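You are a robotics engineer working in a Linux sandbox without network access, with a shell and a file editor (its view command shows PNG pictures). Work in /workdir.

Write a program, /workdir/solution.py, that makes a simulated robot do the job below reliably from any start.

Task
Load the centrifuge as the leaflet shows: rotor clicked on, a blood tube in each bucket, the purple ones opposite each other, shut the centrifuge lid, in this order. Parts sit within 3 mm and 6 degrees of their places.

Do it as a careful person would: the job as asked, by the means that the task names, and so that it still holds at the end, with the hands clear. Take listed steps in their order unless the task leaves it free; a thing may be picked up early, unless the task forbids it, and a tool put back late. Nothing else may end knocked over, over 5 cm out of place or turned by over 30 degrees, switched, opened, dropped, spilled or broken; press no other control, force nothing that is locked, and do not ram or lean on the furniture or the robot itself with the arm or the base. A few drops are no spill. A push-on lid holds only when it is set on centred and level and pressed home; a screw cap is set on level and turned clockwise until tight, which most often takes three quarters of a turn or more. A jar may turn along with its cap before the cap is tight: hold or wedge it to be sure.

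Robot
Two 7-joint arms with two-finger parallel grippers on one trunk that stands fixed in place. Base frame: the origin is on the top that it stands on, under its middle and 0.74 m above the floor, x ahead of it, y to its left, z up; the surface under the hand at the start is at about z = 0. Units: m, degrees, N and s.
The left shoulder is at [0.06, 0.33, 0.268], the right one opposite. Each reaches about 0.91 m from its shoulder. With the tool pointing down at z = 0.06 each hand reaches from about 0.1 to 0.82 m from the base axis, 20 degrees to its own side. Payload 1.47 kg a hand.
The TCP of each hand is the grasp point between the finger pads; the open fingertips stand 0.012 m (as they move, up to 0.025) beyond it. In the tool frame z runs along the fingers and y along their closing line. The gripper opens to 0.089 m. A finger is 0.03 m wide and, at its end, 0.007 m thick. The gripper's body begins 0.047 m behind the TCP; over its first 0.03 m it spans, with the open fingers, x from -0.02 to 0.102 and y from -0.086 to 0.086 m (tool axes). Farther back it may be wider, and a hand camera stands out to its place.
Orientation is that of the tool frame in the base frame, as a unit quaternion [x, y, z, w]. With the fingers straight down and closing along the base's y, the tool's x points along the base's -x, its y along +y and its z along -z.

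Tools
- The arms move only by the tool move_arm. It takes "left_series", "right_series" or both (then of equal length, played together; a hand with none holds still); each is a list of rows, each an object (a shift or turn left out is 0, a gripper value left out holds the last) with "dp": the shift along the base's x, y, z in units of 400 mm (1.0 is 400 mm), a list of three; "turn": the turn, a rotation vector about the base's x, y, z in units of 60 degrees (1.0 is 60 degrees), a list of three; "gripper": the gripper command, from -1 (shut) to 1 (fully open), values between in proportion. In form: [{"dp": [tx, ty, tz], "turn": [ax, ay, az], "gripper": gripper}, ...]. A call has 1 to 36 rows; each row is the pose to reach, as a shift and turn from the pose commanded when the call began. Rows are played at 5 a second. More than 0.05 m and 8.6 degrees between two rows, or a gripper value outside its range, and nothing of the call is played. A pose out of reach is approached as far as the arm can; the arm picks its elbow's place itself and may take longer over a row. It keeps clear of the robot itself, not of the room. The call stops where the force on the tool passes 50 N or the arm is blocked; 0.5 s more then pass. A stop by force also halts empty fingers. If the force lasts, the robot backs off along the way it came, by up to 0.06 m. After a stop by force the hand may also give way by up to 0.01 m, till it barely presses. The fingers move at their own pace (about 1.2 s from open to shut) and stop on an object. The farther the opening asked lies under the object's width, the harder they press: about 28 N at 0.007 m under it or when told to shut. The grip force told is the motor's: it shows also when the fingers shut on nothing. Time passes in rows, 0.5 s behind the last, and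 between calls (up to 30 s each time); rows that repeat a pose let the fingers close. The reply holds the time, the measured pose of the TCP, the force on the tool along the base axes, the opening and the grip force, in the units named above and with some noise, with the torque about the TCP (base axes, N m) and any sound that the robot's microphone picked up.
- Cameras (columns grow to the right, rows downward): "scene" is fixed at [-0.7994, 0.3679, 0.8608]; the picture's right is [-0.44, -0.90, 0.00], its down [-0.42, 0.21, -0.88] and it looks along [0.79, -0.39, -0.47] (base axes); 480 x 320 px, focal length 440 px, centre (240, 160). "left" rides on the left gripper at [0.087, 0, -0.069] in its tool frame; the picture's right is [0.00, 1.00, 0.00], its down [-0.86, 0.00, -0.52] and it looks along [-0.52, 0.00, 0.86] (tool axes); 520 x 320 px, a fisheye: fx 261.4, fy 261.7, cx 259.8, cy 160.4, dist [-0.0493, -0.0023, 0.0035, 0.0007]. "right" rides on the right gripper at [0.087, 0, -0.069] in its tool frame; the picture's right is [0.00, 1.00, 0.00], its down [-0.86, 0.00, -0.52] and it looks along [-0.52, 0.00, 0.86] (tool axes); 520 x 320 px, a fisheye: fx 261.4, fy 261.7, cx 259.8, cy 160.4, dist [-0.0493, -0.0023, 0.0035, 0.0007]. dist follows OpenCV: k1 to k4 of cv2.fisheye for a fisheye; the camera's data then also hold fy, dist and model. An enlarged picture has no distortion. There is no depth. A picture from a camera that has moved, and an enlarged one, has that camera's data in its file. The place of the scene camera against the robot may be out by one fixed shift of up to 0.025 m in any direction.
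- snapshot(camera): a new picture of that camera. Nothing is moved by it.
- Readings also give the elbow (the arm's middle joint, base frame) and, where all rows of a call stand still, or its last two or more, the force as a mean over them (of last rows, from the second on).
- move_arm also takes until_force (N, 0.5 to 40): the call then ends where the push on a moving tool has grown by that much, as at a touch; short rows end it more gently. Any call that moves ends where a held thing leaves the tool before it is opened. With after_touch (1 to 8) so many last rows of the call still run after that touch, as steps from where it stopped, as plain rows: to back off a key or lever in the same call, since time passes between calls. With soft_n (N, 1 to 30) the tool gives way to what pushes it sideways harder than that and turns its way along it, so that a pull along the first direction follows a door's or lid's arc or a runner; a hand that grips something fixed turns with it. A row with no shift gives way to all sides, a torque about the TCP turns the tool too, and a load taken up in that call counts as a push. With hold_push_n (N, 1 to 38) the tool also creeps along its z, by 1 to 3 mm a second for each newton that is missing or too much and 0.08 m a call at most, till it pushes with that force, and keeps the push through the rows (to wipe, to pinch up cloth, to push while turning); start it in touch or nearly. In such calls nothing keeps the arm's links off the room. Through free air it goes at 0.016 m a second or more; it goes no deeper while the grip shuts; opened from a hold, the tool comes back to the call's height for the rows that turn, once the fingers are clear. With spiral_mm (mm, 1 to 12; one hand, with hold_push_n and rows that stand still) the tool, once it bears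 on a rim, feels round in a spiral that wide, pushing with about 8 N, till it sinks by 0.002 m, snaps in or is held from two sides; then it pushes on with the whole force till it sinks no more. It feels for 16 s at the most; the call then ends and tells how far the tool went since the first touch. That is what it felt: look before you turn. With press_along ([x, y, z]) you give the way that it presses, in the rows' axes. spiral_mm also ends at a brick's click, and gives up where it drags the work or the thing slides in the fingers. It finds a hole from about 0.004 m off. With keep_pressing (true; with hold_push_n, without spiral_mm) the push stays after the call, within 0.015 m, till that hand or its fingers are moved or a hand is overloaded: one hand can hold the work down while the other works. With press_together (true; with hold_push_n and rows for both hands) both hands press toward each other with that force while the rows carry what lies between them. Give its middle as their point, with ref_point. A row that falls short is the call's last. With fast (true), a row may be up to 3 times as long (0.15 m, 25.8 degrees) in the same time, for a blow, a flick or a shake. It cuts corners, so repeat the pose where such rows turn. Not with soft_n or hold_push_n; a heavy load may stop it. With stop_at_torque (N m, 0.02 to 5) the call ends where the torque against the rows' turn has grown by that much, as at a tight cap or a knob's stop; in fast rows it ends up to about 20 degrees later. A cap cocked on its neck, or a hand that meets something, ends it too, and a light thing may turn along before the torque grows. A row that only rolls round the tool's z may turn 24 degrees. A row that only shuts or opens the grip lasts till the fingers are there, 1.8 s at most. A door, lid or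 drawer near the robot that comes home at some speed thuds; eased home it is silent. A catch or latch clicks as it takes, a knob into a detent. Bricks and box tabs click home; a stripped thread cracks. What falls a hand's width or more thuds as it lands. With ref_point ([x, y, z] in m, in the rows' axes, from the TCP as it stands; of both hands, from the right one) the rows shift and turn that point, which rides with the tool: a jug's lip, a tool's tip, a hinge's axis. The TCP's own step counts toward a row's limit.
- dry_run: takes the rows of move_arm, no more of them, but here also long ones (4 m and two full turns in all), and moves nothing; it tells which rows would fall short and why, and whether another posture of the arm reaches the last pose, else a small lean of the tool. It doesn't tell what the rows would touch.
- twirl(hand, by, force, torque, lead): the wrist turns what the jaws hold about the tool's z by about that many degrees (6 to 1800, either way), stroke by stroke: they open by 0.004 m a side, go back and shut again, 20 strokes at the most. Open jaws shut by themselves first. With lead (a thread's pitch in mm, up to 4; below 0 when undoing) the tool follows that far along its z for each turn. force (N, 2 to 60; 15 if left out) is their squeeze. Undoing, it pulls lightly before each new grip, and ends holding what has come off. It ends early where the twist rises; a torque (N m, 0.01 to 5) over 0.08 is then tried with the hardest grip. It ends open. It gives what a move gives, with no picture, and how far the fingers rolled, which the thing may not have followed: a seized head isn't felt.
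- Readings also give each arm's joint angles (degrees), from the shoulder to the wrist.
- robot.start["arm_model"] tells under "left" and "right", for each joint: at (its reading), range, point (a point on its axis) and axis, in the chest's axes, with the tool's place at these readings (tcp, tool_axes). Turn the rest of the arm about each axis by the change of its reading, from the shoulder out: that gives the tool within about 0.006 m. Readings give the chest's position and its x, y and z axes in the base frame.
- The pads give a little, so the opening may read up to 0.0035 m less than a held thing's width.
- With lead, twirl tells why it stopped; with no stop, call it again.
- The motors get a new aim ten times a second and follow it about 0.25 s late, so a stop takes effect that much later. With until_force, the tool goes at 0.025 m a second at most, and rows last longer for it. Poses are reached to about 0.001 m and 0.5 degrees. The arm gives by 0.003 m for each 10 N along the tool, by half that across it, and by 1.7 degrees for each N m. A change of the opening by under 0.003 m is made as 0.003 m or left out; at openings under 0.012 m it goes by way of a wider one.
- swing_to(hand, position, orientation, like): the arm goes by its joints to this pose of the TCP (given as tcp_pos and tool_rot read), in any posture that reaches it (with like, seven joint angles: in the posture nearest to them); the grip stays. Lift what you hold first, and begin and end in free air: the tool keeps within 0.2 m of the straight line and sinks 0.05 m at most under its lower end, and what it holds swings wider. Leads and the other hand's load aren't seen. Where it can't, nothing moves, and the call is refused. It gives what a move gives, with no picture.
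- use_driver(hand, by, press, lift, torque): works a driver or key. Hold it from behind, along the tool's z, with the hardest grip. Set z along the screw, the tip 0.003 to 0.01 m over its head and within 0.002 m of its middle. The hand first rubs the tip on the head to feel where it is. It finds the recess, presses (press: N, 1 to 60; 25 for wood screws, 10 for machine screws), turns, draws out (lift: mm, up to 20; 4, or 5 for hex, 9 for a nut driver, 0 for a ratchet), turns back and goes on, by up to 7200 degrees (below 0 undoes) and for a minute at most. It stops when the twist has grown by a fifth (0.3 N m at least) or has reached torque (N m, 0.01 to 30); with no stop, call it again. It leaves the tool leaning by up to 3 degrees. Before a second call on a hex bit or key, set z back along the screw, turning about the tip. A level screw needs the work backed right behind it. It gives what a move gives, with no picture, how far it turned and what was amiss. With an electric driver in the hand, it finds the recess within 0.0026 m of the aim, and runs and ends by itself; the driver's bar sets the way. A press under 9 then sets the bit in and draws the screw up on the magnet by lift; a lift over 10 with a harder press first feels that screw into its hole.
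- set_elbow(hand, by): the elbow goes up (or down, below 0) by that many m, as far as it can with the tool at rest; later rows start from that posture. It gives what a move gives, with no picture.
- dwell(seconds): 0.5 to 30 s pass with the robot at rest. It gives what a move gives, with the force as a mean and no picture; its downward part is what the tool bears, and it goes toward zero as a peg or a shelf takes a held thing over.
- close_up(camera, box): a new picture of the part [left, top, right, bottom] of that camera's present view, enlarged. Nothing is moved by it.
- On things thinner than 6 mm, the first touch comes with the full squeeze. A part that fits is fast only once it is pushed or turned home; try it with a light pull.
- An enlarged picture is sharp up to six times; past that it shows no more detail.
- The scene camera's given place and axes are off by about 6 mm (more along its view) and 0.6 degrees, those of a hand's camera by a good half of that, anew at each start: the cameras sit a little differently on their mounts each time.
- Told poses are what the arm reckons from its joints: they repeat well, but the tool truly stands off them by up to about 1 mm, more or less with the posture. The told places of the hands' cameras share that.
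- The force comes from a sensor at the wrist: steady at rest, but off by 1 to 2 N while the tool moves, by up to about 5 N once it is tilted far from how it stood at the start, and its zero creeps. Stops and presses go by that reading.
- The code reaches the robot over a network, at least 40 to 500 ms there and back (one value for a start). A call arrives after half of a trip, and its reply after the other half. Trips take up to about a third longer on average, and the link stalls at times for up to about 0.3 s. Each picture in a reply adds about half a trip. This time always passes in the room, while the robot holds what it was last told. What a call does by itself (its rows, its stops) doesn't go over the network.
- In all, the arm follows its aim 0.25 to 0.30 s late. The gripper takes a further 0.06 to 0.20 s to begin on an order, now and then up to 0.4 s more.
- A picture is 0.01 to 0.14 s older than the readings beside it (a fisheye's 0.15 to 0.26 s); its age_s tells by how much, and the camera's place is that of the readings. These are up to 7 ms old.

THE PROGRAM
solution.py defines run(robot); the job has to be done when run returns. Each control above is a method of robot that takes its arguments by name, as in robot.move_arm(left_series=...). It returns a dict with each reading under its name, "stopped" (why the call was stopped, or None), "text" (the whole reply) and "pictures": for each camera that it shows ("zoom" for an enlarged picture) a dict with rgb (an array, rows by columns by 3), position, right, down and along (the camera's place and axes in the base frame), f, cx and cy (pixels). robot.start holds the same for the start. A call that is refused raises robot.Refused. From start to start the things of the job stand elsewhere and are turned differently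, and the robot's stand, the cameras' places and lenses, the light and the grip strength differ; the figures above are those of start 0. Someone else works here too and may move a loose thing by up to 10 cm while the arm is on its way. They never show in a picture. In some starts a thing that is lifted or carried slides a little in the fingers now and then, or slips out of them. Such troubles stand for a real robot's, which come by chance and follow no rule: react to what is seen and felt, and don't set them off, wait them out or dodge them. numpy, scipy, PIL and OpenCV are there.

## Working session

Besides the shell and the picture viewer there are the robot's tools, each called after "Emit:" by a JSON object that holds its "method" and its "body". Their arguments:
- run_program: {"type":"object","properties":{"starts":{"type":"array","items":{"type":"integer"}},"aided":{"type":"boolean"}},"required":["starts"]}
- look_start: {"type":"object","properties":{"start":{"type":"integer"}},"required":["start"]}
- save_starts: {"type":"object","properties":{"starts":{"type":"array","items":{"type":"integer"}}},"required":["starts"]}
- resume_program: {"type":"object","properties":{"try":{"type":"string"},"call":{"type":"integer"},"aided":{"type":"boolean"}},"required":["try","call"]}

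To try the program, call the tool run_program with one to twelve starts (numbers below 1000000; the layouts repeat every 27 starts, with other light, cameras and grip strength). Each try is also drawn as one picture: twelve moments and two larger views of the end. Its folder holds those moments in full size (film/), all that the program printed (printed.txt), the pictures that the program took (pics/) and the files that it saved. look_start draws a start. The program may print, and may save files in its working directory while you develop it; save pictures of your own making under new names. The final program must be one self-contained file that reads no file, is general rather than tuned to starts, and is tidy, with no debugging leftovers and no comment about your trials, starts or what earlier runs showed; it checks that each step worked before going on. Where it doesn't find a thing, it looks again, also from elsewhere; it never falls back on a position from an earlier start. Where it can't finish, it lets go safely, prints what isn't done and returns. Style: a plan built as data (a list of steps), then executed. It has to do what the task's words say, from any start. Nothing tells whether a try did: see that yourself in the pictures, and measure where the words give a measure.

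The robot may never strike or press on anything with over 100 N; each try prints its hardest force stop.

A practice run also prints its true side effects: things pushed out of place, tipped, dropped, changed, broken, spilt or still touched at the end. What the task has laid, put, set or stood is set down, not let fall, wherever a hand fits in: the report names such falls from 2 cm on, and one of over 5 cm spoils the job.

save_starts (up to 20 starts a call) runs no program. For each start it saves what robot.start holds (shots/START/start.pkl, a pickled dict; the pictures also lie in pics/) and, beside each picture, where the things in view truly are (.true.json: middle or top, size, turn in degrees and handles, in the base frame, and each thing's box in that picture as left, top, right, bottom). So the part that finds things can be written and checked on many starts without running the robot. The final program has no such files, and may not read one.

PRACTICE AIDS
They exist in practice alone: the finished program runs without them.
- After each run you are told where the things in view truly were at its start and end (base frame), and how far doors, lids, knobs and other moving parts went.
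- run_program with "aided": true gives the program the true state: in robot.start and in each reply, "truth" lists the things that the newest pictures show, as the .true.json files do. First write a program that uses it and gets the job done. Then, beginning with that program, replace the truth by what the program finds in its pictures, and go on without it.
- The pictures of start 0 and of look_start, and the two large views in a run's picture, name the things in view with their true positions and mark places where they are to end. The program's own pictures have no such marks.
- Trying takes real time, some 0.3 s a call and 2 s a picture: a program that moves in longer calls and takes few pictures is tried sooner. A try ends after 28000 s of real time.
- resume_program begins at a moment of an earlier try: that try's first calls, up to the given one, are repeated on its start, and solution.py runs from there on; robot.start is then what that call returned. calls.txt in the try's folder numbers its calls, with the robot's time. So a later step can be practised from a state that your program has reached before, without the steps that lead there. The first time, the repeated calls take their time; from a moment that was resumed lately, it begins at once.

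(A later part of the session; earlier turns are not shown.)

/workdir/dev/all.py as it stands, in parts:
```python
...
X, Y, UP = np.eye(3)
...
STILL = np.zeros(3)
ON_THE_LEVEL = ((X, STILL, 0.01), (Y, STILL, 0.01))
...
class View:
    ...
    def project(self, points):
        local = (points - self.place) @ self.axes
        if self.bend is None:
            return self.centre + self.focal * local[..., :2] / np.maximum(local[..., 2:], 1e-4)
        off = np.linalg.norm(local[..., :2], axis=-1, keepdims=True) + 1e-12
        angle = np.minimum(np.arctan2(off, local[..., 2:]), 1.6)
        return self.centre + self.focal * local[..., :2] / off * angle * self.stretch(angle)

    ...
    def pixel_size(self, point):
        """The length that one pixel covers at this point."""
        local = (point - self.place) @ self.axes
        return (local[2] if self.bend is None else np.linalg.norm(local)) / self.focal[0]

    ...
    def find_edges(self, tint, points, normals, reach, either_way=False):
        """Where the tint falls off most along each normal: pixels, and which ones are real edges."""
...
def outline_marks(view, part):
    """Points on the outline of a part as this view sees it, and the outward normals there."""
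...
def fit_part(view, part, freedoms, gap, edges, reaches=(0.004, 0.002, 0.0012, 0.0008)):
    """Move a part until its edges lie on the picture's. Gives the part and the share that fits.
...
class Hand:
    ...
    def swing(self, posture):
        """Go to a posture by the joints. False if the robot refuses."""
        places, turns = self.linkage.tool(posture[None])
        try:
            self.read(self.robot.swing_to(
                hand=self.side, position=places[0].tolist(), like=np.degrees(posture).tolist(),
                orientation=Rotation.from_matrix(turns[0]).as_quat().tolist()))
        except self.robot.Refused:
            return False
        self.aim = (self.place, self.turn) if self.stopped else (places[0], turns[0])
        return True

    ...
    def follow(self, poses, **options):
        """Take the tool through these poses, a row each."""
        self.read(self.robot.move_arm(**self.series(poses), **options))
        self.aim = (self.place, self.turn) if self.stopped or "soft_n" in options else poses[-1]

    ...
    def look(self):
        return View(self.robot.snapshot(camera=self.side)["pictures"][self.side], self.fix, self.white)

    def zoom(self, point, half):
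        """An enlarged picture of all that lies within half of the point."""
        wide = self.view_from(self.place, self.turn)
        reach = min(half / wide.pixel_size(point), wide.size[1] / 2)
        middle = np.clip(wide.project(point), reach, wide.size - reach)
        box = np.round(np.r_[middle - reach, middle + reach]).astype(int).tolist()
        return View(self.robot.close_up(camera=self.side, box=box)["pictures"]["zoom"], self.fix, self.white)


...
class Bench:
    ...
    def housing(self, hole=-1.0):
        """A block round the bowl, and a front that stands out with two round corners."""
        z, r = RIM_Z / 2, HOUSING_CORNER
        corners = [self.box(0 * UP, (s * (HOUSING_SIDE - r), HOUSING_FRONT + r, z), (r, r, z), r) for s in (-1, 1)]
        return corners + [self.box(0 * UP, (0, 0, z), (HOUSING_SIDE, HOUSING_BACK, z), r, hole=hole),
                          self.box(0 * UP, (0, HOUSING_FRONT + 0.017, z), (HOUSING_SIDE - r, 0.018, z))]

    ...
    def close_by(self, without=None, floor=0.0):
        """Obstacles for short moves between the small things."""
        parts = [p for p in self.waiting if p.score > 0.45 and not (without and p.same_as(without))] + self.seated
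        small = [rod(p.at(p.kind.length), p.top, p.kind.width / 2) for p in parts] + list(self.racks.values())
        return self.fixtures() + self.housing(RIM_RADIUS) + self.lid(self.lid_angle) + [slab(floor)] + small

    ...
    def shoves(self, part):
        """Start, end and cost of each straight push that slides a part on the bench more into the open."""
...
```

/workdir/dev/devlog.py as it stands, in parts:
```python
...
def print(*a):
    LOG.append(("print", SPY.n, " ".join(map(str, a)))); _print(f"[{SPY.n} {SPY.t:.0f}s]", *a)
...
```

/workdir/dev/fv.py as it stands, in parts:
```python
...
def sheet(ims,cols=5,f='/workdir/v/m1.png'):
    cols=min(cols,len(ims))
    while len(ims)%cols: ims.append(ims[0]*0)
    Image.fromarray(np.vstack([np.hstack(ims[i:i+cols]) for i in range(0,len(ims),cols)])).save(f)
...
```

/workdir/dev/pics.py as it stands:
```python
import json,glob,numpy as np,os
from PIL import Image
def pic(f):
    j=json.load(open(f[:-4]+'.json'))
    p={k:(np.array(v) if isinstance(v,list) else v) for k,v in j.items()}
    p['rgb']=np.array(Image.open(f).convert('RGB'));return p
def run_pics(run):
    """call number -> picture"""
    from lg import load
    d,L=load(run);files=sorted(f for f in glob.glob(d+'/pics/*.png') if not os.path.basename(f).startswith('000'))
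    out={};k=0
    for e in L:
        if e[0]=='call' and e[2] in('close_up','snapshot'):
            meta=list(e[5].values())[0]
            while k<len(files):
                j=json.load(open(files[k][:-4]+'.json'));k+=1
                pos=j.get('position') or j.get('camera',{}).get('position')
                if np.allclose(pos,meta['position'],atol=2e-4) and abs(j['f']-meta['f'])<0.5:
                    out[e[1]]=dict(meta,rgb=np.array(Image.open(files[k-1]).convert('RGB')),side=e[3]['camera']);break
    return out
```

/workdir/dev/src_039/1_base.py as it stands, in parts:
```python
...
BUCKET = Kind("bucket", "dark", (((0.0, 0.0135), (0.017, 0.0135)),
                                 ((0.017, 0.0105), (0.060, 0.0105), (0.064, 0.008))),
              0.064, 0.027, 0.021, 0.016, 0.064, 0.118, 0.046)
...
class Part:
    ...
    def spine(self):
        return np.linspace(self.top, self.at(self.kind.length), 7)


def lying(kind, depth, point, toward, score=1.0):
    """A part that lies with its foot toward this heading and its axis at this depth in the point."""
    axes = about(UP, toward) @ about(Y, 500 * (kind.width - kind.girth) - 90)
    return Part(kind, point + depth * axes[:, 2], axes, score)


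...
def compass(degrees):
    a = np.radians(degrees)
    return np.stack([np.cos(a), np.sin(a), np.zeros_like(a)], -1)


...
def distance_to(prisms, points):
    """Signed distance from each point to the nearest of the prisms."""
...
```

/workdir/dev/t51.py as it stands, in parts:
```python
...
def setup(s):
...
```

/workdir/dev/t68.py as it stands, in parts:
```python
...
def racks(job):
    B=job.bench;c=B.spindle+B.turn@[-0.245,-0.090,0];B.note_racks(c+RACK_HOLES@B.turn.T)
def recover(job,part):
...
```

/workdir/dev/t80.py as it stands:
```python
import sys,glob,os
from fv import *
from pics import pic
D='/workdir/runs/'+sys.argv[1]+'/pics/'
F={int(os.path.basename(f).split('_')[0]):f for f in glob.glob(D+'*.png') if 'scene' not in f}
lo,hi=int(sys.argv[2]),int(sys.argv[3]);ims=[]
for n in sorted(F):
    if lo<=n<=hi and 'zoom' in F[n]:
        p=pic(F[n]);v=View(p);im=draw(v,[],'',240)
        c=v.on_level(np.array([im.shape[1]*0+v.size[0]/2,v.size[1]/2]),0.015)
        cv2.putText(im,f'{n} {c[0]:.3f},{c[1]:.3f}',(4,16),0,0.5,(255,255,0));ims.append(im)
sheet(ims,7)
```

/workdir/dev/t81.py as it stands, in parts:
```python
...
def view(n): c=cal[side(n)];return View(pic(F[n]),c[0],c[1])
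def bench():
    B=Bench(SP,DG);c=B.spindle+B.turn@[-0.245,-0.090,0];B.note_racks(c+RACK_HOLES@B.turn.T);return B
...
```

View /workdir/v/m1.png

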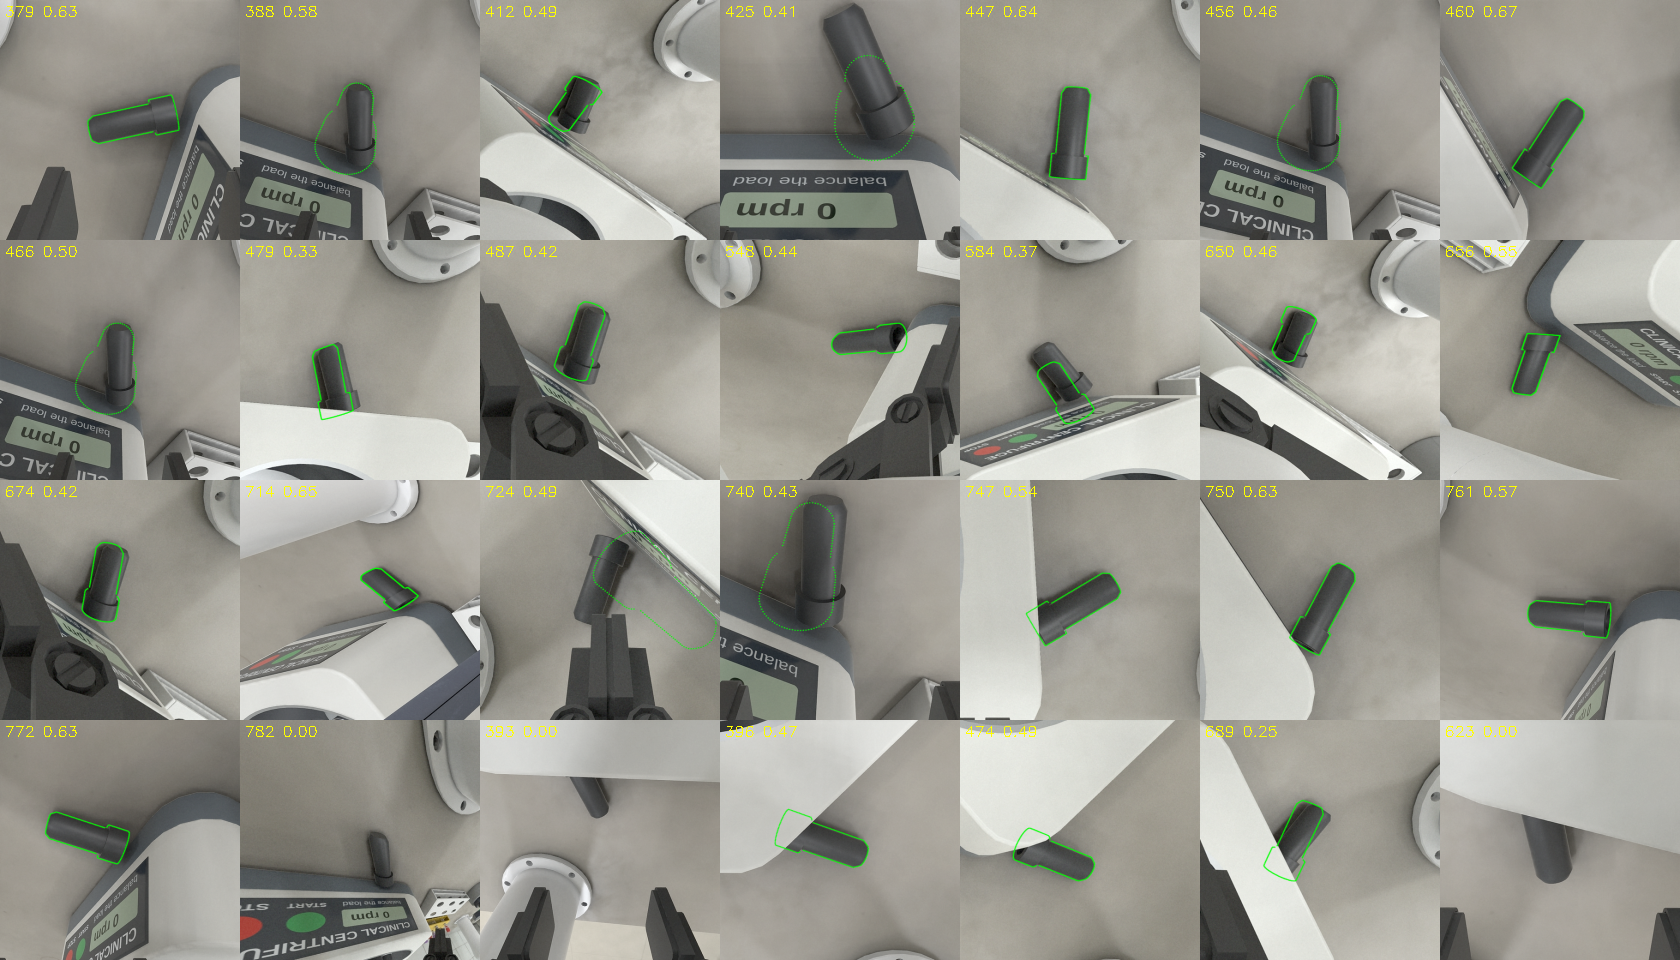

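```bash
cd /workdir/dev; sed -n 40,118p src/1_base.py; cat > t82.py <<'E'
from t68 import *
def at(top,h): return lying(BUCKET,0.0,np.r_[top,0.014],h)
C=[(19,(0.223,-0.235),-110),(19,(0.195,-0.187),-165)]
for s,m,h in C[int(sys.argv[1])::2]:
    p=at(m,h);job,P=setup(s,p.kind);racks(job);t0=time.time();B=job.bench
    print(s,h,len(B.racks),np.round(distance_to(B.close_by(None,-1),p.spine[[0,3,-1]]),3),recover(job,p),f'{time.time()-t0:.0f}s',flush=True)
E
python3 t82.py 0 & python3 t82.py 1; wait
```

```text
class Kind:
    """A sort of part. Depths count down from the middle of its top."""
    name: str
    tint: str            # the picture channel in which it stands out
    outline: tuple       # (depth, radius) pairs of each convex piece that has this tint
    length: float
    width: float         # of its head, where it is gripped
    girth: float         # its width below the head
    grip_depth: float    # how far down the fingertips may reach
    rest_z: float        # height of its top where it waits
    seat_z: float        # height of its top in the centrifuge
    plunge: float        # how far it sinks from where its foot meets its seat

    @property
    def tinted_length(self):
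        return self.outline[-1][-1][0]


def tube_kind(colour):
    cap = (((0.0, 0.0072), (0.001, 0.008), (0.019, 0.008)),)
    return Kind(f"{colour} tube", colour, cap, 0.083, 0.016, 0.013, 0.017, 0.089, 0.149, 0.052)


ROTOR = Kind("rotor", "blue", (((0.0, 0.0125), (0.0015, 0.014), (0.025, 0.014)),),
             0.056, 0.028, 0.028, 0.022, 0.056, 0.136, 0.020)
BUCKET = Kind("bucket", "dark", (((0.0, 0.0135), (0.017, 0.0135)),
                                 ((0.017, 0.0105), (0.060, 0.0105), (0.064, 0.008))),
              0.064, 0.027, 0.021, 0.016, 0.064, 0.118, 0.046)
TUBES = RED, PURPLE = tube_kind("red"), tube_kind("purple")
STOCK = {ROTOR: 1, BUCKET: 6, RED: 4, PURPLE: 2}


@dataclass(eq=False)
class Part:
    """A part's pose: the middle of its top, and axes whose z runs from its foot to its top."""
    kind: Kind
    top: np.ndarray
    axes: np.ndarray
    score: float = 0.0       # how clearly it was seen
    doubt: float = 0.0       # how far off its place may be

    def at(self, depth):
        return self.top - depth * self.axes[:, 2]

    def carried(self, shift, turn):
        return replace(self, top=shift + turn @ self.top, axes=turn @ self.axes)

    def same_as(self, other):
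        return self.kind is other.kind and apart(self.top, other.top) < 0.024

    @property
    def upright(self):
        return self.axes[2, 2] > 0.5

    @property
    def fallen(self):
        return self.axes[2, 2] < 0.99 or abs(self.top[2] - self.kind.rest_z) > 0.01

    @property
    def spine(self):
        return np.linspace(self.top, self.at(self.kind.length), 7)


def lying(kind, depth, point, toward, score=1.0):
    """A part that lies with its foot toward this heading and its axis at this depth in the point."""
    axes = about(UP, toward) @ about(Y, 500 * (kind.width - kind.girth) - 90)
    return Part(kind, point + depth * axes[:, 2], axes, score)


class Trouble(Exception):
    """A move or a step did not work out."""
    weight = 1           # how many of a step's attempts it uses up


class Fruitless(Trouble):
    """A long search has come to nothing."""
    weight = 3


19 -165 2 [0.021 0.04  0.06 ] lS-15/-10:26 lay-15 rR45/0:9 seat-42 8s
19 -110 2 [0.01  0.038 0.059] lS-15/0:27 lay-15 rR-25/0:18 stand62 rU-30/0:6 seat-30 8s
```

```bash
cd /workdir/dev; cat ../runs/039_start297007/printed.txt | tail; ls ../runs/039_start297007/pics | grep -c png;  awk '{print $4}' ../runs/039_start297007/calls.txt | sed 's/move_arm/m/;s/swing_to/s/;s/close_up/Z/;s/snapshot/W/;s/dry_run/D/' | tr -d '\n' | fold -w 100; python3 t80.py 039_start297007 215 520
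```

```text
click the rotor on: the fingers missed the rotor
hang a bucket in ring 5: the bucket slipped out of the fingers
hang a bucket in ring 5: the bucket slipped out of the fingers
hang a bucket in ring 5: no bucket could be taken where it seemed to be
hang a bucket in ring 5: no bucket found within reach
hang a bucket in ring 5: no bucket found within reach
hang a bucket in ring 5: no free way for the right arm
hang a bucket in ring 5: no bucket found within reach
Not done: hang a bucket in ring 5; hang a bucket in ring 6; put a red tube in bucket 2; put a red tube in bucket 3; put a red tube in bucket 5; put a red tube in bucket 6; put a purple tube in bucket 1; put a purple tube in bucket 4; shut the lid
227
sssZsZsZsZssssssZsZsZsZsWmsssssWZDmmmmmWmssWZDmmmmssZmmmmmmmmmmZmssWZDmmmmssZmmmmmmZmsssssssWZDmmmms
ssZmmmmmmmmmmmZmssssssWZDmmmmssZmmmmmmZmsssWZDmmmmssZmmmmmmZmssssssWZDmmmmssmmssssZmssWZDmmmmsmmssZm
ssWZZZsWZZsWZsWssssWZZZmsWZZZsWZssWsWZmssWZssssWssWZZZsssssWZmssWZZsssssssWssssssWsssWZZZmsWZZZssssW
ZZssssssWZsssWZZmsWZsssWssWsssssssWZmsssssWZZZsssWZZssWsWZmssWZmsZssWsWsssWmssssWZsssssWsssssWZsWsWZ
mssWZsssWsWZssWZZmssssWZssssssWsWZsWsssWZssWsssWsWsssssssWsssWZsWZssWZZZsssWmssZsWssWZZZsWssWZZsWssW
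ssssssWsssssssWZssssWZsWZsWssWZmsZssssWZZZssWsWZZsssWZZsssssssWssWsWssWZZsssWssssssWZZZmsssWZssWZZss
sWsWZsWsWZsWssmssZssWZsWsWZsWsWsWsWssWsssssWsssssWsssWZsWZ
```

View /workdir/v/m1.png

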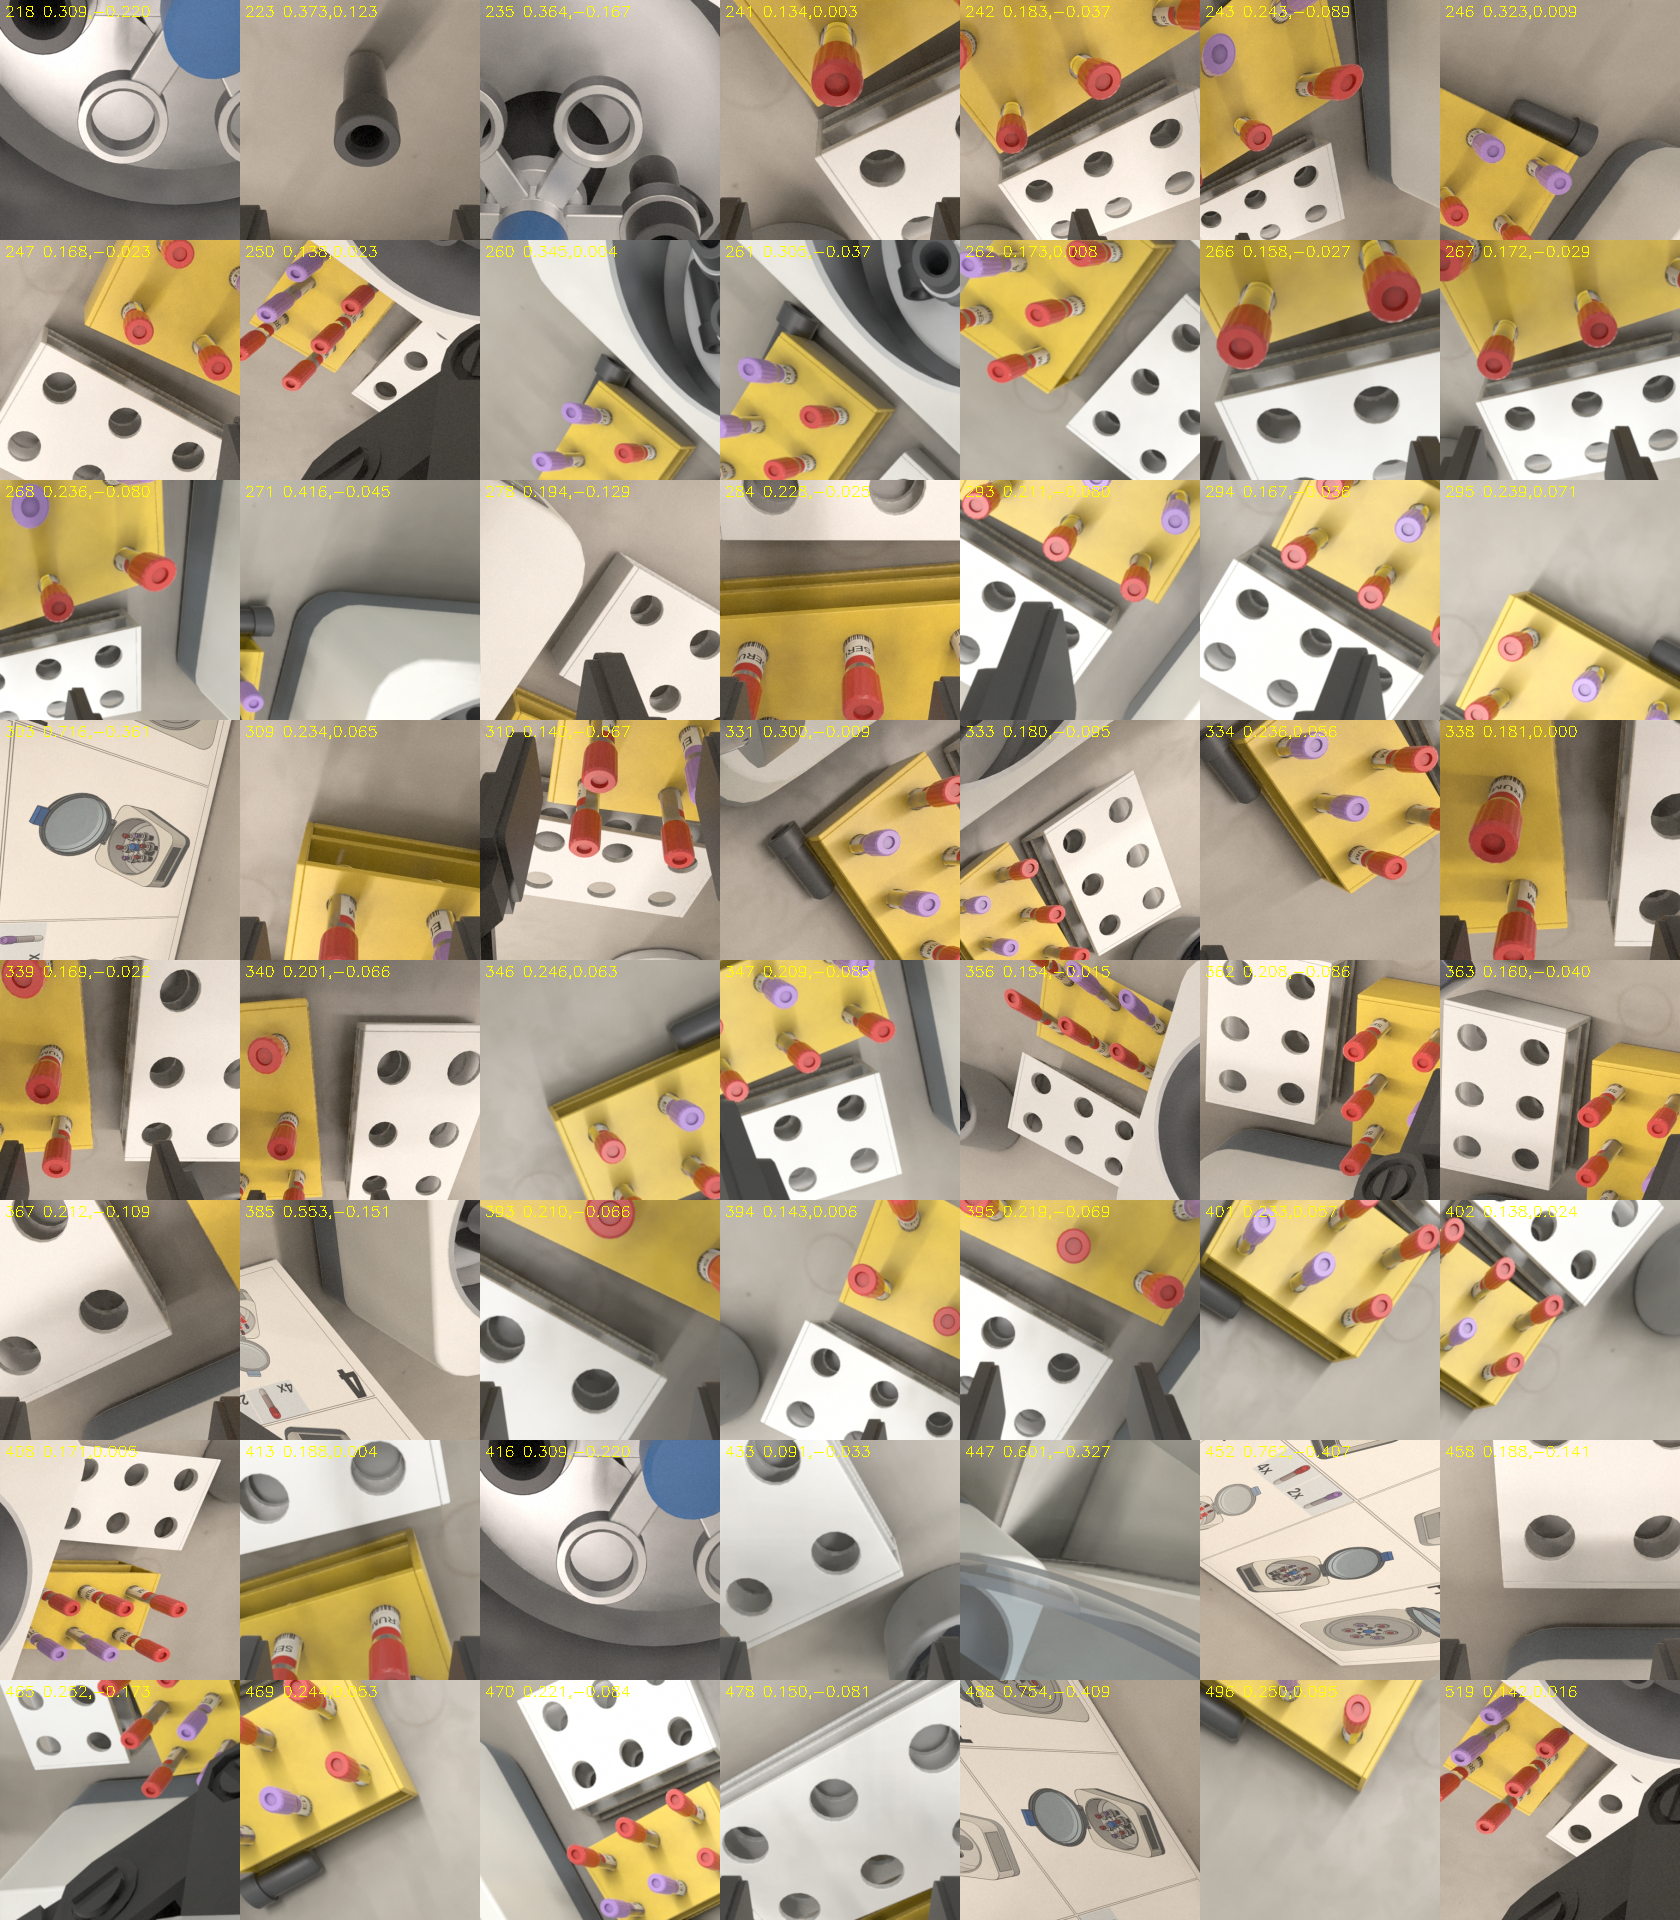

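```bash
cd /workdir/dev; cat > t83.py <<'E'
from t68 import *
def at(mid,h): return lying(BUCKET,0.032,np.r_[mid,0.012],h)
for off in (0.0,0.006,0.012,0.02,0.03,0.045)[int(sys.argv[1])::2]:
    p=at(np.array([0.322,0.010])+off*compass(np.float64(46))[:2],139);job,P=setup(7,p.kind);racks(job);t0=time.time();B=job.bench
    print(off,len(B.racks),np.round(distance_to(B.close_by(None,-1),p.spine[[0,3,-1]]),3),np.round(distance_to(B.housing(),p.spine[[0,3,-1]]),3),len(B.shoves(p)),recover(job,p),f'{time.time()-t0:.0f}s',flush=True)
E
python3 t83.py 0 & python3 t83.py 1; wait; sed -n 1,38p src/1_base.py; cat src/4_hand.py; cat e8.py
```

```text
0.0 2 [0.018 0.01  0.01 ] [0.029 0.061 0.092] 18 !!unreachable 4s
0.006 2 [0.022 0.016 0.016] [0.029 0.061 0.093] 18 !!unreachable 4s
0.012 2 [0.027 0.022 0.022] [0.03  0.062 0.093] 18 !!unreachable 3s
0.03 2 [0.037 0.04  0.04 ] [0.037 0.066 0.096] 16 rS-15/-10:27 lay-15 rR45/0:9 seat-42 5s
0.02 2 [0.033 0.03  0.03 ] [0.033 0.063 0.094] 19 rP-33/26:10 >105,0.06 rS-15/0:23 lay-15 rR45/0:9 seat-42 10s
0.045 2 [0.045 0.055 0.055] [0.045 0.071 0.1  ] 18 rS-15/0:26 lay-15 rR45/0:9 seat-42 4s
"""Load the centrifuge: rotor, six buckets, six blood tubes (purple opposite purple), lid.

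Lengths are in metres. The hand cameras find everything; a small model of the arms and of
the bench picks the postures and the ways between them. The plan is at the end of the file.
"""
import heapq
from dataclasses import dataclass, replace
from functools import cached_property
from itertools import combinations, product

import cv2
import numpy as np
from scipy import ndimage
from scipy.optimize import least_squares
from scipy.spatial.distance import cdist
from scipy.spatial.transform import Rotation, Slerp

X, Y, UP = np.eye(3)

# ---------------------------------------------------------------- sizes of the parts
# The centrifuge's frame lies on the bench under the spindle: x along the hinge, y toward it.
RIM_Z, RIM_RADIUS = 0.120, 0.105
HOUSING_SIDE, HOUSING_FRONT, HOUSING_BACK, HOUSING_CORNER = 0.119, -0.143, 0.125, 0.035
CONE = ((0.080, 0.020), (0.036, 0.030))          # height and radius of its top and foot
HINGE = np.array([0.0, 0.118, 0.128])
LID_OPEN, LID_RADIUS = 100.0, 0.113
TAB_REACH, TAB_WIDTH = 0.243, 0.055
RING_PITCH, RING_OUTER, RING_INNER, RING_DEPTH = 0.048, 0.0155, 0.011, 0.036
MOUTH_RADIUS = 0.009                             # of a bucket
RACKED_Z = 0.070                                 # of a bucket's top when it stands in its rack
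BUCKET_RACK_Z, TUBE_RACK_Z = 0.040, 0.046
RACK_HALF = (0.075, 0.045)                       # of either rack's length and width
RACK_HOLES = np.array(list(product((-0.05, 0.0, 0.05), (-0.024, 0.024), [0.0])))
PAD_BACK = 0.008                                 # from the fingertips to where the pads bear
LOW_THINGS_Z = 0.036                             # the hands keep above an empty rack
WALL_BEHIND, WALL_BESIDE = 0.43, 0.81            # the arms stay on this side of the walls


# ---------------------------------------------------------------- one hand
class Hand:
    """One arm with its gripper and camera: what it was last told, and what it last read."""

    def __init__(self, robot, side):
        self.robot, self.side = robot, side
        self.linkage = Linkage(robot.start, side)
        self.lens = robot.start["pictures"][side]
        self.fix, self.white = np.zeros(6), np.ones(3)
        self.spindle = None      # where this hand's own camera finds the spindle
        self.load = None         # the part that it holds, in the tool's frame
        self.barred = np.zeros((0, 7))       # postures that the robot has refused
        self.read(robot.start)
        self.aim = self.place, self.turn

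    def read(self, reply):
        self.place = np.array(reply[f"{self.side}_tcp_pos"])
        self.turn = Rotation.from_quat(reply[f"{self.side}_tool_rot"]).as_matrix()
        self.posture = np.radians(reply[f"{self.side}_joint angles"])
        self.force = np.array(reply[f"{self.side}_ft_force"])
        self.gap = reply[f"{self.side}_finger_gap"]
        self.stopped = reply.get("stopped")
        self.clicked = any(f"heard: {sound}" in reply.get("text", "") for sound in ("snap", "click"))

    @property
    def held(self):
        return self.load.carried(self.place, self.turn)

    def balls(self, postures=None, first_link=0):
        """Balls (x, y, z, radius) that cover this arm, as it stands or in each of the postures."""
        q = np.atleast_2d(self.posture if postures is None else postures)
        centres, radii, _, links = self.linkage.body(q, self.gap, self.load)
        keep = links >= first_link
        return np.c_[centres[:, keep].reshape(-1, 3), np.tile(radii[keep], len(q))]

    def distance(self, postures, others):
        """How near this arm comes to the other balls in each of the postures."""
        balls = self.balls(postures, 2)
        gaps = (cdist(balls[:, :3], others[:, :3]) - others[:, 3]).min(1) - balls[:, 3] - 0.004
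        return gaps.reshape(len(np.atleast_2d(postures)), -1).min(1)

    def bar(self, posture):
        self.barred = np.vstack([self.barred, posture])

    def swing(self, posture):
        """Go to a posture by the joints. False if the robot refuses."""
        places, turns = self.linkage.tool(posture[None])
        try:
            self.read(self.robot.swing_to(
                hand=self.side, position=places[0].tolist(), like=np.degrees(posture).tolist(),
                orientation=Rotation.from_matrix(turns[0]).as_quat().tolist()))
        except self.robot.Refused:
            return False
        self.aim = (self.place, self.turn) if self.stopped else (places[0], turns[0])
        return True

    def series(self, poses):
        place, turn = self.aim
        rows = [{"dp": ((p - place) / 0.4).tolist(),
                 "turn": (Rotation.from_matrix(r @ turn.T).as_rotvec(degrees=True) / 60).tolist()}
                for p, r in poses]
        return {f"{self.side}_series": rows}

    def reaches(self, places):
        """Whether the robot would take the tool through these places."""
        return "fall short" not in self.robot.dry_run(**self.series((p, self.aim[1]) for p in places))["text"]

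    def follow(self, poses, **options):
        """Take the tool through these poses, a row each."""
        self.read(self.robot.move_arm(**self.series(poses), **options))
        self.aim = (self.place, self.turn) if self.stopped or "soft_n" in options else poses[-1]

    def slide(self, *corners, turn=None, step=0.025, **options):
        """Take the tool straight from corner to corner, turning it on the first leg. False if stopped."""
        place, start = self.aim
        turn = start if turn is None else turn
        total = np.linalg.norm(np.diff([place, *corners], axis=0), axis=1).sum()
        poses, step = [], max(step, total / 30)
        for corner in corners:
            twist = Rotation.from_matrix(turn @ start.T).as_rotvec()
            count = int(max(np.linalg.norm(corner - place) / step, np.linalg.norm(twist) / 0.1)) + 1
            poses += [(place + s * (corner - place), Rotation.from_rotvec(s * twist).as_matrix() @ start)
                      for s in np.arange(1, count + 1) / count]
            place, start = corner, turn
        self.follow(poses, **options)
        return not self.stopped

    def open(self, gap):
        command = float(np.clip(2 * gap / 0.089 - 1, -1, 1))
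        self.read(self.robot.move_arm(**{f"{self.side}_series": [{"gripper": command}]}))

    def view_from(self, place, turn):
        """The geometry of a wide picture taken with the tool at this pose."""
        right, down, along = (turn @ CAMERA_AXES).T
        picture = dict(self.lens, position=place + turn @ CAMERA_PLACE, right=right, down=down, along=along)
        return View(picture, self.fix)

    def look(self):
        return View(self.robot.snapshot(camera=self.side)["pictures"][self.side], self.fix, self.white)

    def zoom(self, point, half):
        """An enlarged picture of all that lies within half of the point."""
        wide = self.view_from(self.place, self.turn)
        reach = min(half / wide.pixel_size(point), wide.size[1] / 2)
        middle = np.clip(wide.project(point), reach, wide.size - reach)
        box = np.round(np.r_[middle - reach, middle + reach]).astype(int).tolist()
        return View(self.robot.close_up(camera=self.side, box=box)["pictures"]["zoom"], self.fix, self.white)



_go, _pg, _pp, _ch, _D = Job.go, Job.plan_grasp, Job.plan_push, Job.choose, dict(armed=False, keep=[], used=[])
def go(self, hand, goal):
    if hand.load and _D["armed"]:
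        _D["armed"] = False
        first = self.far_space(hand).route(hand.posture, goal, hand.barred)[0]
        for f in [*_D["rng"].uniform(0.0, 0.9, 10), 0.1, 0.0]:
            q = hand.posture + f * (first - hand.posture)
            if distance_to(self.bench.housing(), level(hand.linkage.tool(q[None])[0], np.array([0.05])))[0] > 0.05: break
        hand.swing(q); hand.open(0.05); self.robot.dwell(seconds=1); LOG.append(("print", SPY.n, f"DROP {hand.load.kind.name} {hand.place.round(3)}"))
        _D["used"] = []; _D["keep"] = [p.top for p in self.bench.waiting if p.score > 0.6 and not p.fallen] + _D["lost"]
        self.check_load(hand)
    _go(self, hand, goal)
def kept(p): return any(apart(p.top, t) < 0.02 for t in _D["keep"])
def choose(self, kind, number):
    w = _ch(self, kind, number); g = w.grips
    _D["used"].append("U" if g is USUAL else "A" if g is AWKWARD else "R" if g is RAISING else "S" if g is SHIFTING else "P"); return w
Job.go, Job.choose = go, choose
Job.plan_grasp = lambda s, p, n, g: Way() if kept(p) else _pg(s, p, n, g)
Job.plan_push = lambda s, p: Way() if kept(p) else _pp(s, p)
def _run(robot):
    global print
    job = Job(robot); _D["rng"] = np.random.default_rng(int(abs(job.hands[0].lens["position"][0]) * 1e6 + job.hands[0].lens["f"] * 1e3)); _D["lost"] = []
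    loud, out, seats = print, [], []
    print = lambda *a: LOG.append(("print", SPY.n, " ".join(map(str, a))))
    try:
        for step in PLAN[:4]: carry_out(job, step)
        def trial(kind, n):
            _D.update(armed=True, keep=list(_D["lost"])); job.in_doubt = False; n0 = SPY.n
            ok = carry_out(job, Step("t", Job.load, (kind, n)), 5)
            if not ok:
                carry_out(job, PLAN[-1], 2); _D["lost"] += [p.top for p in job.bench.waiting if p.fallen]
            out.append(f"{kind.name[0]}{n0}-{SPY.n}:{''.join(_D['used'])[:9]}{'+' if ok else '!'}"); return ok
        for n in range(4):
            if SPY.n < 500 and trial(BUCKET, n): seats.append(n)
        for n, kind in zip(seats, (RED, PURPLE, RED, RED)):
            if SPY.n < 800: trial(kind, n)
    finally:
        print = loud; print(" ".join(out))
```

```bash
cd /workdir/dev; sed -n 95,284p src/2_arm.py
```

```text
        return turns[:, 7] @ self.points[7] + shifts[:, 7], turns[:, 7] @ self.tool_axes

    def upright(self, bearing, radius, z):
        """Elbow-up postures with the fingers straight down, or the nearest to them."""
        upper, fore = np.hypot(0.0525, 0.293), np.hypot(0.0775, 0.3425)
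        out, high = radius - 0.076, z + 0.247 - self.shoulder[2]
        bend = np.arccos(np.clip((out ** 2 + high ** 2 - upper ** 2 - fore ** 2)
                                 / (2 * upper * fore), -0.92, 0.97))
        pitch = np.arctan2(out, high) - np.arctan2(fore * np.sin(bend), upper + fore * np.cos(bend))
        q = np.zeros((len(bend), 7))
        q[:, 0] = bearing * self.axes[0, 2]
        q[:, 1] = pitch - np.arctan2(0.0525, 0.293)
        q[:, 3] = bend + np.arctan2(0.0525, 0.293) + np.arctan2(0.0775, 0.3425)
        q[:, 5] = np.pi - q[:, 1] - q[:, 3]
        return q

    def solve(self, places, turns, swivel=0.0, seed=None):
        """Postures for these tool poses with the third joint at swivel, and which ones hold."""
        if seed is None:
            wrist = places - 0.247 * turns[:, :, 2] - self.shoulder
            q = self.upright(np.arctan2(wrist[:, 1], wrist[:, 0]), np.hypot(wrist[:, 0], wrist[:, 1]),
                             wrist[:, 2] + self.shoulder[2] - 0.247)
            rest = self.tool(q)[1].transpose(0, 2, 1) @ turns
            roll = np.arctan2(rest[:, 1, 0] - rest[:, 0, 1], rest[:, 0, 0] + rest[:, 1, 1])
            q[:, 6], q[:, 2] = roll * self.axes[6, 2], swivel
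            backhand = np.abs(q[:, 2]) > np.pi / 2
            q[backhand, :2] = q[backhand, :2] * [1, -1] + [np.pi, 0]
        else:
            q = np.array(np.broadcast_to(seed, (len(places), 7)))
        free, busy = [0, 1, 3, 4, 5, 6], np.arange(len(q))
        for _ in range(30):
            turn, shift = self.frames(q[busy])
            tcp = turn[:, 7] @ self.points[7] + shift[:, 7]
            twist = turns[busy] @ (turn[:, 7] @ self.tool_axes).transpose(0, 2, 1)
            miss = np.c_[places[busy] - tcp, 0.3 * Rotation.from_matrix(twist).as_rotvec()]
            axes = np.einsum("nijk,ik->nij", turn[:, :7], self.axes)
            pivots = np.einsum("nijk,ik->nij", turn[:, :7], self.points[:7]) + shift[:, :7]
            slope = np.concatenate([np.cross(axes, tcp[:, None] - pivots), 0.3 * axes], 2)[:, free]
            normal = slope @ slope.transpose(0, 2, 1) + 1e-4 * np.eye(6)
            step = np.linalg.solve(normal, slope @ miss[..., None])[..., 0]
            q[np.ix_(busy, free)] += step / np.maximum(1, np.abs(step).max(1, keepdims=True) / 0.4)
            busy = busy[np.abs(miss).max(1) > 3e-4]
            if not len(busy):
                break
        if seed is None:
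            q[:, [0, 6]] = wrap(q[:, [0, 6]], 2 * np.pi)
        holds = self.within_limits(q) & (q[:, 3] > np.radians(38))
        holds[busy] = False
        return q, holds

    def within_limits(self, q):
        return ((q > self.limits[:, 0]) & (q < self.limits[:, 1])).all(1)

    def body(self, q, gap, load=None):
        """Centres (posture, ball, xyz), radii, precisions and link numbers of the covering balls."""
        hand = hand_balls(gap, load)
        links = np.r_[self.balls[:, 0], np.full(len(hand), 7)].astype(int)
        stretched = np.vstack([self.balls[:, 1:4] + self.shoulder,
                               hand[:, :3] @ self.tool_axes.T + self.points[7]])
        turns, shifts = self.frames(q)
        centres = np.einsum("nbij,bj->nbi", turns[:, links], stretched) + shifts[:, links]
        precisions = np.r_[np.ones(len(self.balls)), hand[:, 4]]
        return centres, np.r_[self.balls[:, 4], hand[:, 3]], precisions, links


@dataclass
class Space:
    """The free room for one arm, given obstacles, the other arm's balls and the hand's state."""
    linkage: Linkage
    prisms: np.ndarray
    other: np.ndarray
    gap: float
    load: Part = None
    precise: bool = False

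    def room(self, centres, radii, precisions):
        """How far each ball is from the obstacles and from the other arm."""
        room = (distance_to(self.prisms, centres) - radii) * (precisions if self.precise else 1)
        to_other = (cdist(centres.reshape(-1, 3), self.other[:, :3]) - self.other[:, 3]).min(1)
        return np.minimum(room, to_other.reshape(room.shape) - radii - 0.012)

    def hand_room(self, places, turns):
        """The room that the hand alone has at each of these tool poses."""
        balls = hand_balls(self.gap, self.load)
        return self.room(places[:, None] + balls[:, :3] @ turns.transpose(0, 2, 1), *balls[:, 3:].T).min(1)

    def clearances(self, q):
        """For each posture: the room that the links have, and the room that the hand has."""
        centres, radii, precisions, links = self.linkage.body(np.atleast_2d(q), self.gap, self.load)
        room = self.room(centres, radii, precisions)
        arm = room[:, (links >= 2) & (links < 7)].min(1)
        for far, near in ((links >= 5, links <= 2), (links == 7, (links >= 3) & (links <= 5))):
            a, b = centres[:, far], centres[:, near]
            squares = (a * a).sum(2)[:, :, None] + (b * b).sum(2)[:, None] - 2 * a @ b.transpose(0, 2, 1)
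            gaps = np.sqrt(np.maximum(squares, 0)) - radii[far, None] - radii[near]
            arm = np.minimum(arm, gaps.min((1, 2)) - 0.008)
        return np.c_[arm, room[:, links == 7].min(1)]

    def clearance(self, q):
        return self.clearances(q).min(1)

    def passable(self, a, b, margin, barred):
        """Whether the joints can go straight from a to b. The margin may be less toward tight ends."""
        count = int(np.abs((b - a) * [0.7, 0.7, 0.3, 0.5, 0.2, 0.3, 0.12]).sum() / 0.015) + 3
        q = np.linspace(a, b, count)
        to_barred = joint_distances(q, barred)
        if (to_barred < np.minimum(0.1, to_barred[0])).any():
            return False
        growth, ends = np.outer(np.arange(count), [0.0003, 0.002]), self.clearances(q[[0, -1]]) - 0.004
        need = np.minimum(np.minimum(ends[0] + growth, ends[1] + growth[::-1]), margin)
        return all((self.clearances(q[some]) >= need[some]).all() for some in (slice(1, None, 6), slice(None)))

    def stations(self, start, goal):
        """Postures to go by: back from both ends, and with the fingers down at several heights."""
        linkage, ends = self.linkage, np.array([start, goal])
        places, turns = linkage.tool(ends)
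        found = []
        for rise, way_out in product((0.05, 0.12, 0.22), (UP, -turns[:, :, 2])):
            q, holds = linkage.solve(places + rise * way_out, turns, seed=ends)
            found += [np.r_[p[:6], roll] for p in q[holds] for roll in ends[:, 6]]
        bearings = np.linspace(start[0], goal[0], 3) * linkage.axes[0, 2]
        radii = [0.17, 0.26, 0.38, *np.hypot(*(places - linkage.shoulder)[:, :2].T)]
        grid = np.array(list(product(bearings, radii, (0.24, 0.33, 0.43, 0.54), ends[:, 6])))
        q = linkage.upright(*grid.T[:3])
        q[:, 6] = grid[:, 3]
        q = np.vstack([np.reshape(found, (-1, 7)), q])
        return q[linkage.within_limits(q)]

    def by_stations(self, start, goal, margin, barred):
        """The postures of the shortest free way over the stations, or None."""
        stations = self.stations(start, goal)
        nodes = np.vstack([start, goal, stations[self.clearance(stations) > margin + 0.004]])
        cost = joint_distances(nodes, nodes) + 0.3
        queue = sorted((cost[0, j] + (j != 1) * cost[j, 1], cost[0, j], 0, j) for j in range(1, len(nodes)))
        ways, checks = {0: []}, 0
        while queue and checks < 400 and 1 not in ways:
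            _, so_far, i, j = heapq.heappop(queue)
            checks += j not in ways
            if j not in ways and self.passable(nodes[i], nodes[j], margin, barred):
                ways[j] = ways[i] + [nodes[j]]
                for k in set(range(len(nodes))) - set(ways):
                    total = so_far + cost[j, k]
                    heapq.heappush(queue, (total + 1.5 * (k != 1) * cost[k, 1], total, j, k))
        return ways.get(1)

    def by_wandering(self, start, goal, margin, barred):
        """The postures of a crooked way, found by growing a tree of short steps from each end, or None."""
        linkage, chance = self.linkage, np.random.default_rng(0)
        trees, parents = [start[None], goal[None]], [[0], [0]]
        at_ends = self.clearances(np.array([start, goal])) - 0.003

        def branch(side, node):
            return (branch(side, parents[side][node]) if node else []) + [trees[side][node]]

        for side in np.arange(400) % 2:
            nodes, others = trees[side], trees[1 - side]
            targets = np.vstack([chance.choice(nodes, 30), chance.choice(others, 10)])
            targets += chance.normal(0, 0.4, targets.shape) / JOINT_WEIGHTS
            roots = joint_distances(targets, nodes).argmin(1)
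            steps = 0.15 * unit((targets - nodes[roots]) * JOINT_WEIGHTS) / JOINT_WEIGHTS
            tips = nodes[roots] + steps
            free = linkage.within_limits(tips) & (linkage.tool(tips)[1][:, 2, 2] < -0.4)
            free &= (joint_distances(tips, barred) > 0.1).all(1)
            for q in (tips, tips - steps / 3, tips - steps / 1.5):
                need = np.minimum(at_ends[side] + joint_distances(q, nodes[:1]) * [0.015, 0.06], margin + 0.004)
                free &= (self.clearances(q) > need).all(1)
            trees[side] = np.vstack([nodes, tips[free]])
            parents[side] += list(roots[free])
            if free.any():
                gaps = joint_distances(tips[free], others)
                new, old = np.unravel_index(gaps.argmin(), gaps.shape)
                if self.passable(tips[free][new], others[old], margin, barred):
                    way = branch(side, len(nodes) + new) + branch(1 - side, old)[::-1]
                    return self.straightened(way[::-1] if side else way, margin, barred)
        return None

    def straightened(self, way, margin, barred):
        """The postures of a way after its first, without those that can be passed by."""
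        if len(way) == 1:
            return []
        reach = next((k for k in range(len(way) - 1, 1, -1) if self.passable(way[0], way[k], margin, barred)), 1)
        return [way[reach]] + self.straightened(way[reach:], margin, barred)

    def route(self, start, goal, barred):
        """A free way to goal that keeps off the barred postures, as roomy as can be found, or None."""
        tries = ((self.by_stations, 0.035), (self.by_stations, 0.025),
                 (self.by_wandering, 0.025), (self.by_wandering, 0.012))
        return next(filter(None, (find(start, goal, margin, barred) for find, margin in tries)), None)
```

```bash
cd /workdir/dev; cat > t84.py <<'E'
from t81 import *
B=bench();ims=[]
G=lying(BUCKET,0.0,np.array([0.223,-0.235,0.014]),-110)
for n in (379,447,460,750,761,456):
    v=view(n);s,sh=fit_part(v,G,[*ON_THE_LEVEL,(STILL,UP,15)],0.05,[(outline_marks,'dark')])
    pts,nr=outline_marks(v,s);sc=v.pixel_size(s.top);px,real=v.find_edges('dark',pts,nr,max(2,0.002/sc));u=v.project(pts);off=((px-u)*nr).sum(1)*sc
    c=v.project(s.at(0.032));R=0.045/sc;k=560/(2*R)
    M=np.array([[k,0,280-k*c[0]],[0,k,280-k*c[1]]]);im=cv2.warpAffine((255*(v.picture['rgb']/255.)**0.6).astype(np.uint8),M,(560,560),flags=cv2.INTER_CUBIC)
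    for a,b,r,o in zip(u,px,real,off):
        a=M@[a[0]-.5,a[1]-.5,1];b=M@[b[0]-.5,b[1]-.5,1]
        cv2.circle(im,tuple(a.astype(int)),1,(0,255,0) if r and abs(o)<0.0005 else (255,0,0) if r else (0,0,255),-1)
        if r: cv2.circle(im,tuple(b.astype(int)),1,(255,255,0),-1)
    cv2.putText(im,f'{n} {sh:.2f} sc={sc*1000:.2f}',(4,16),0,0.5,(255,255,0));ims.append(im)
sheet(ims,3)
E
python3 t84.py
```

```text
(no output)
```

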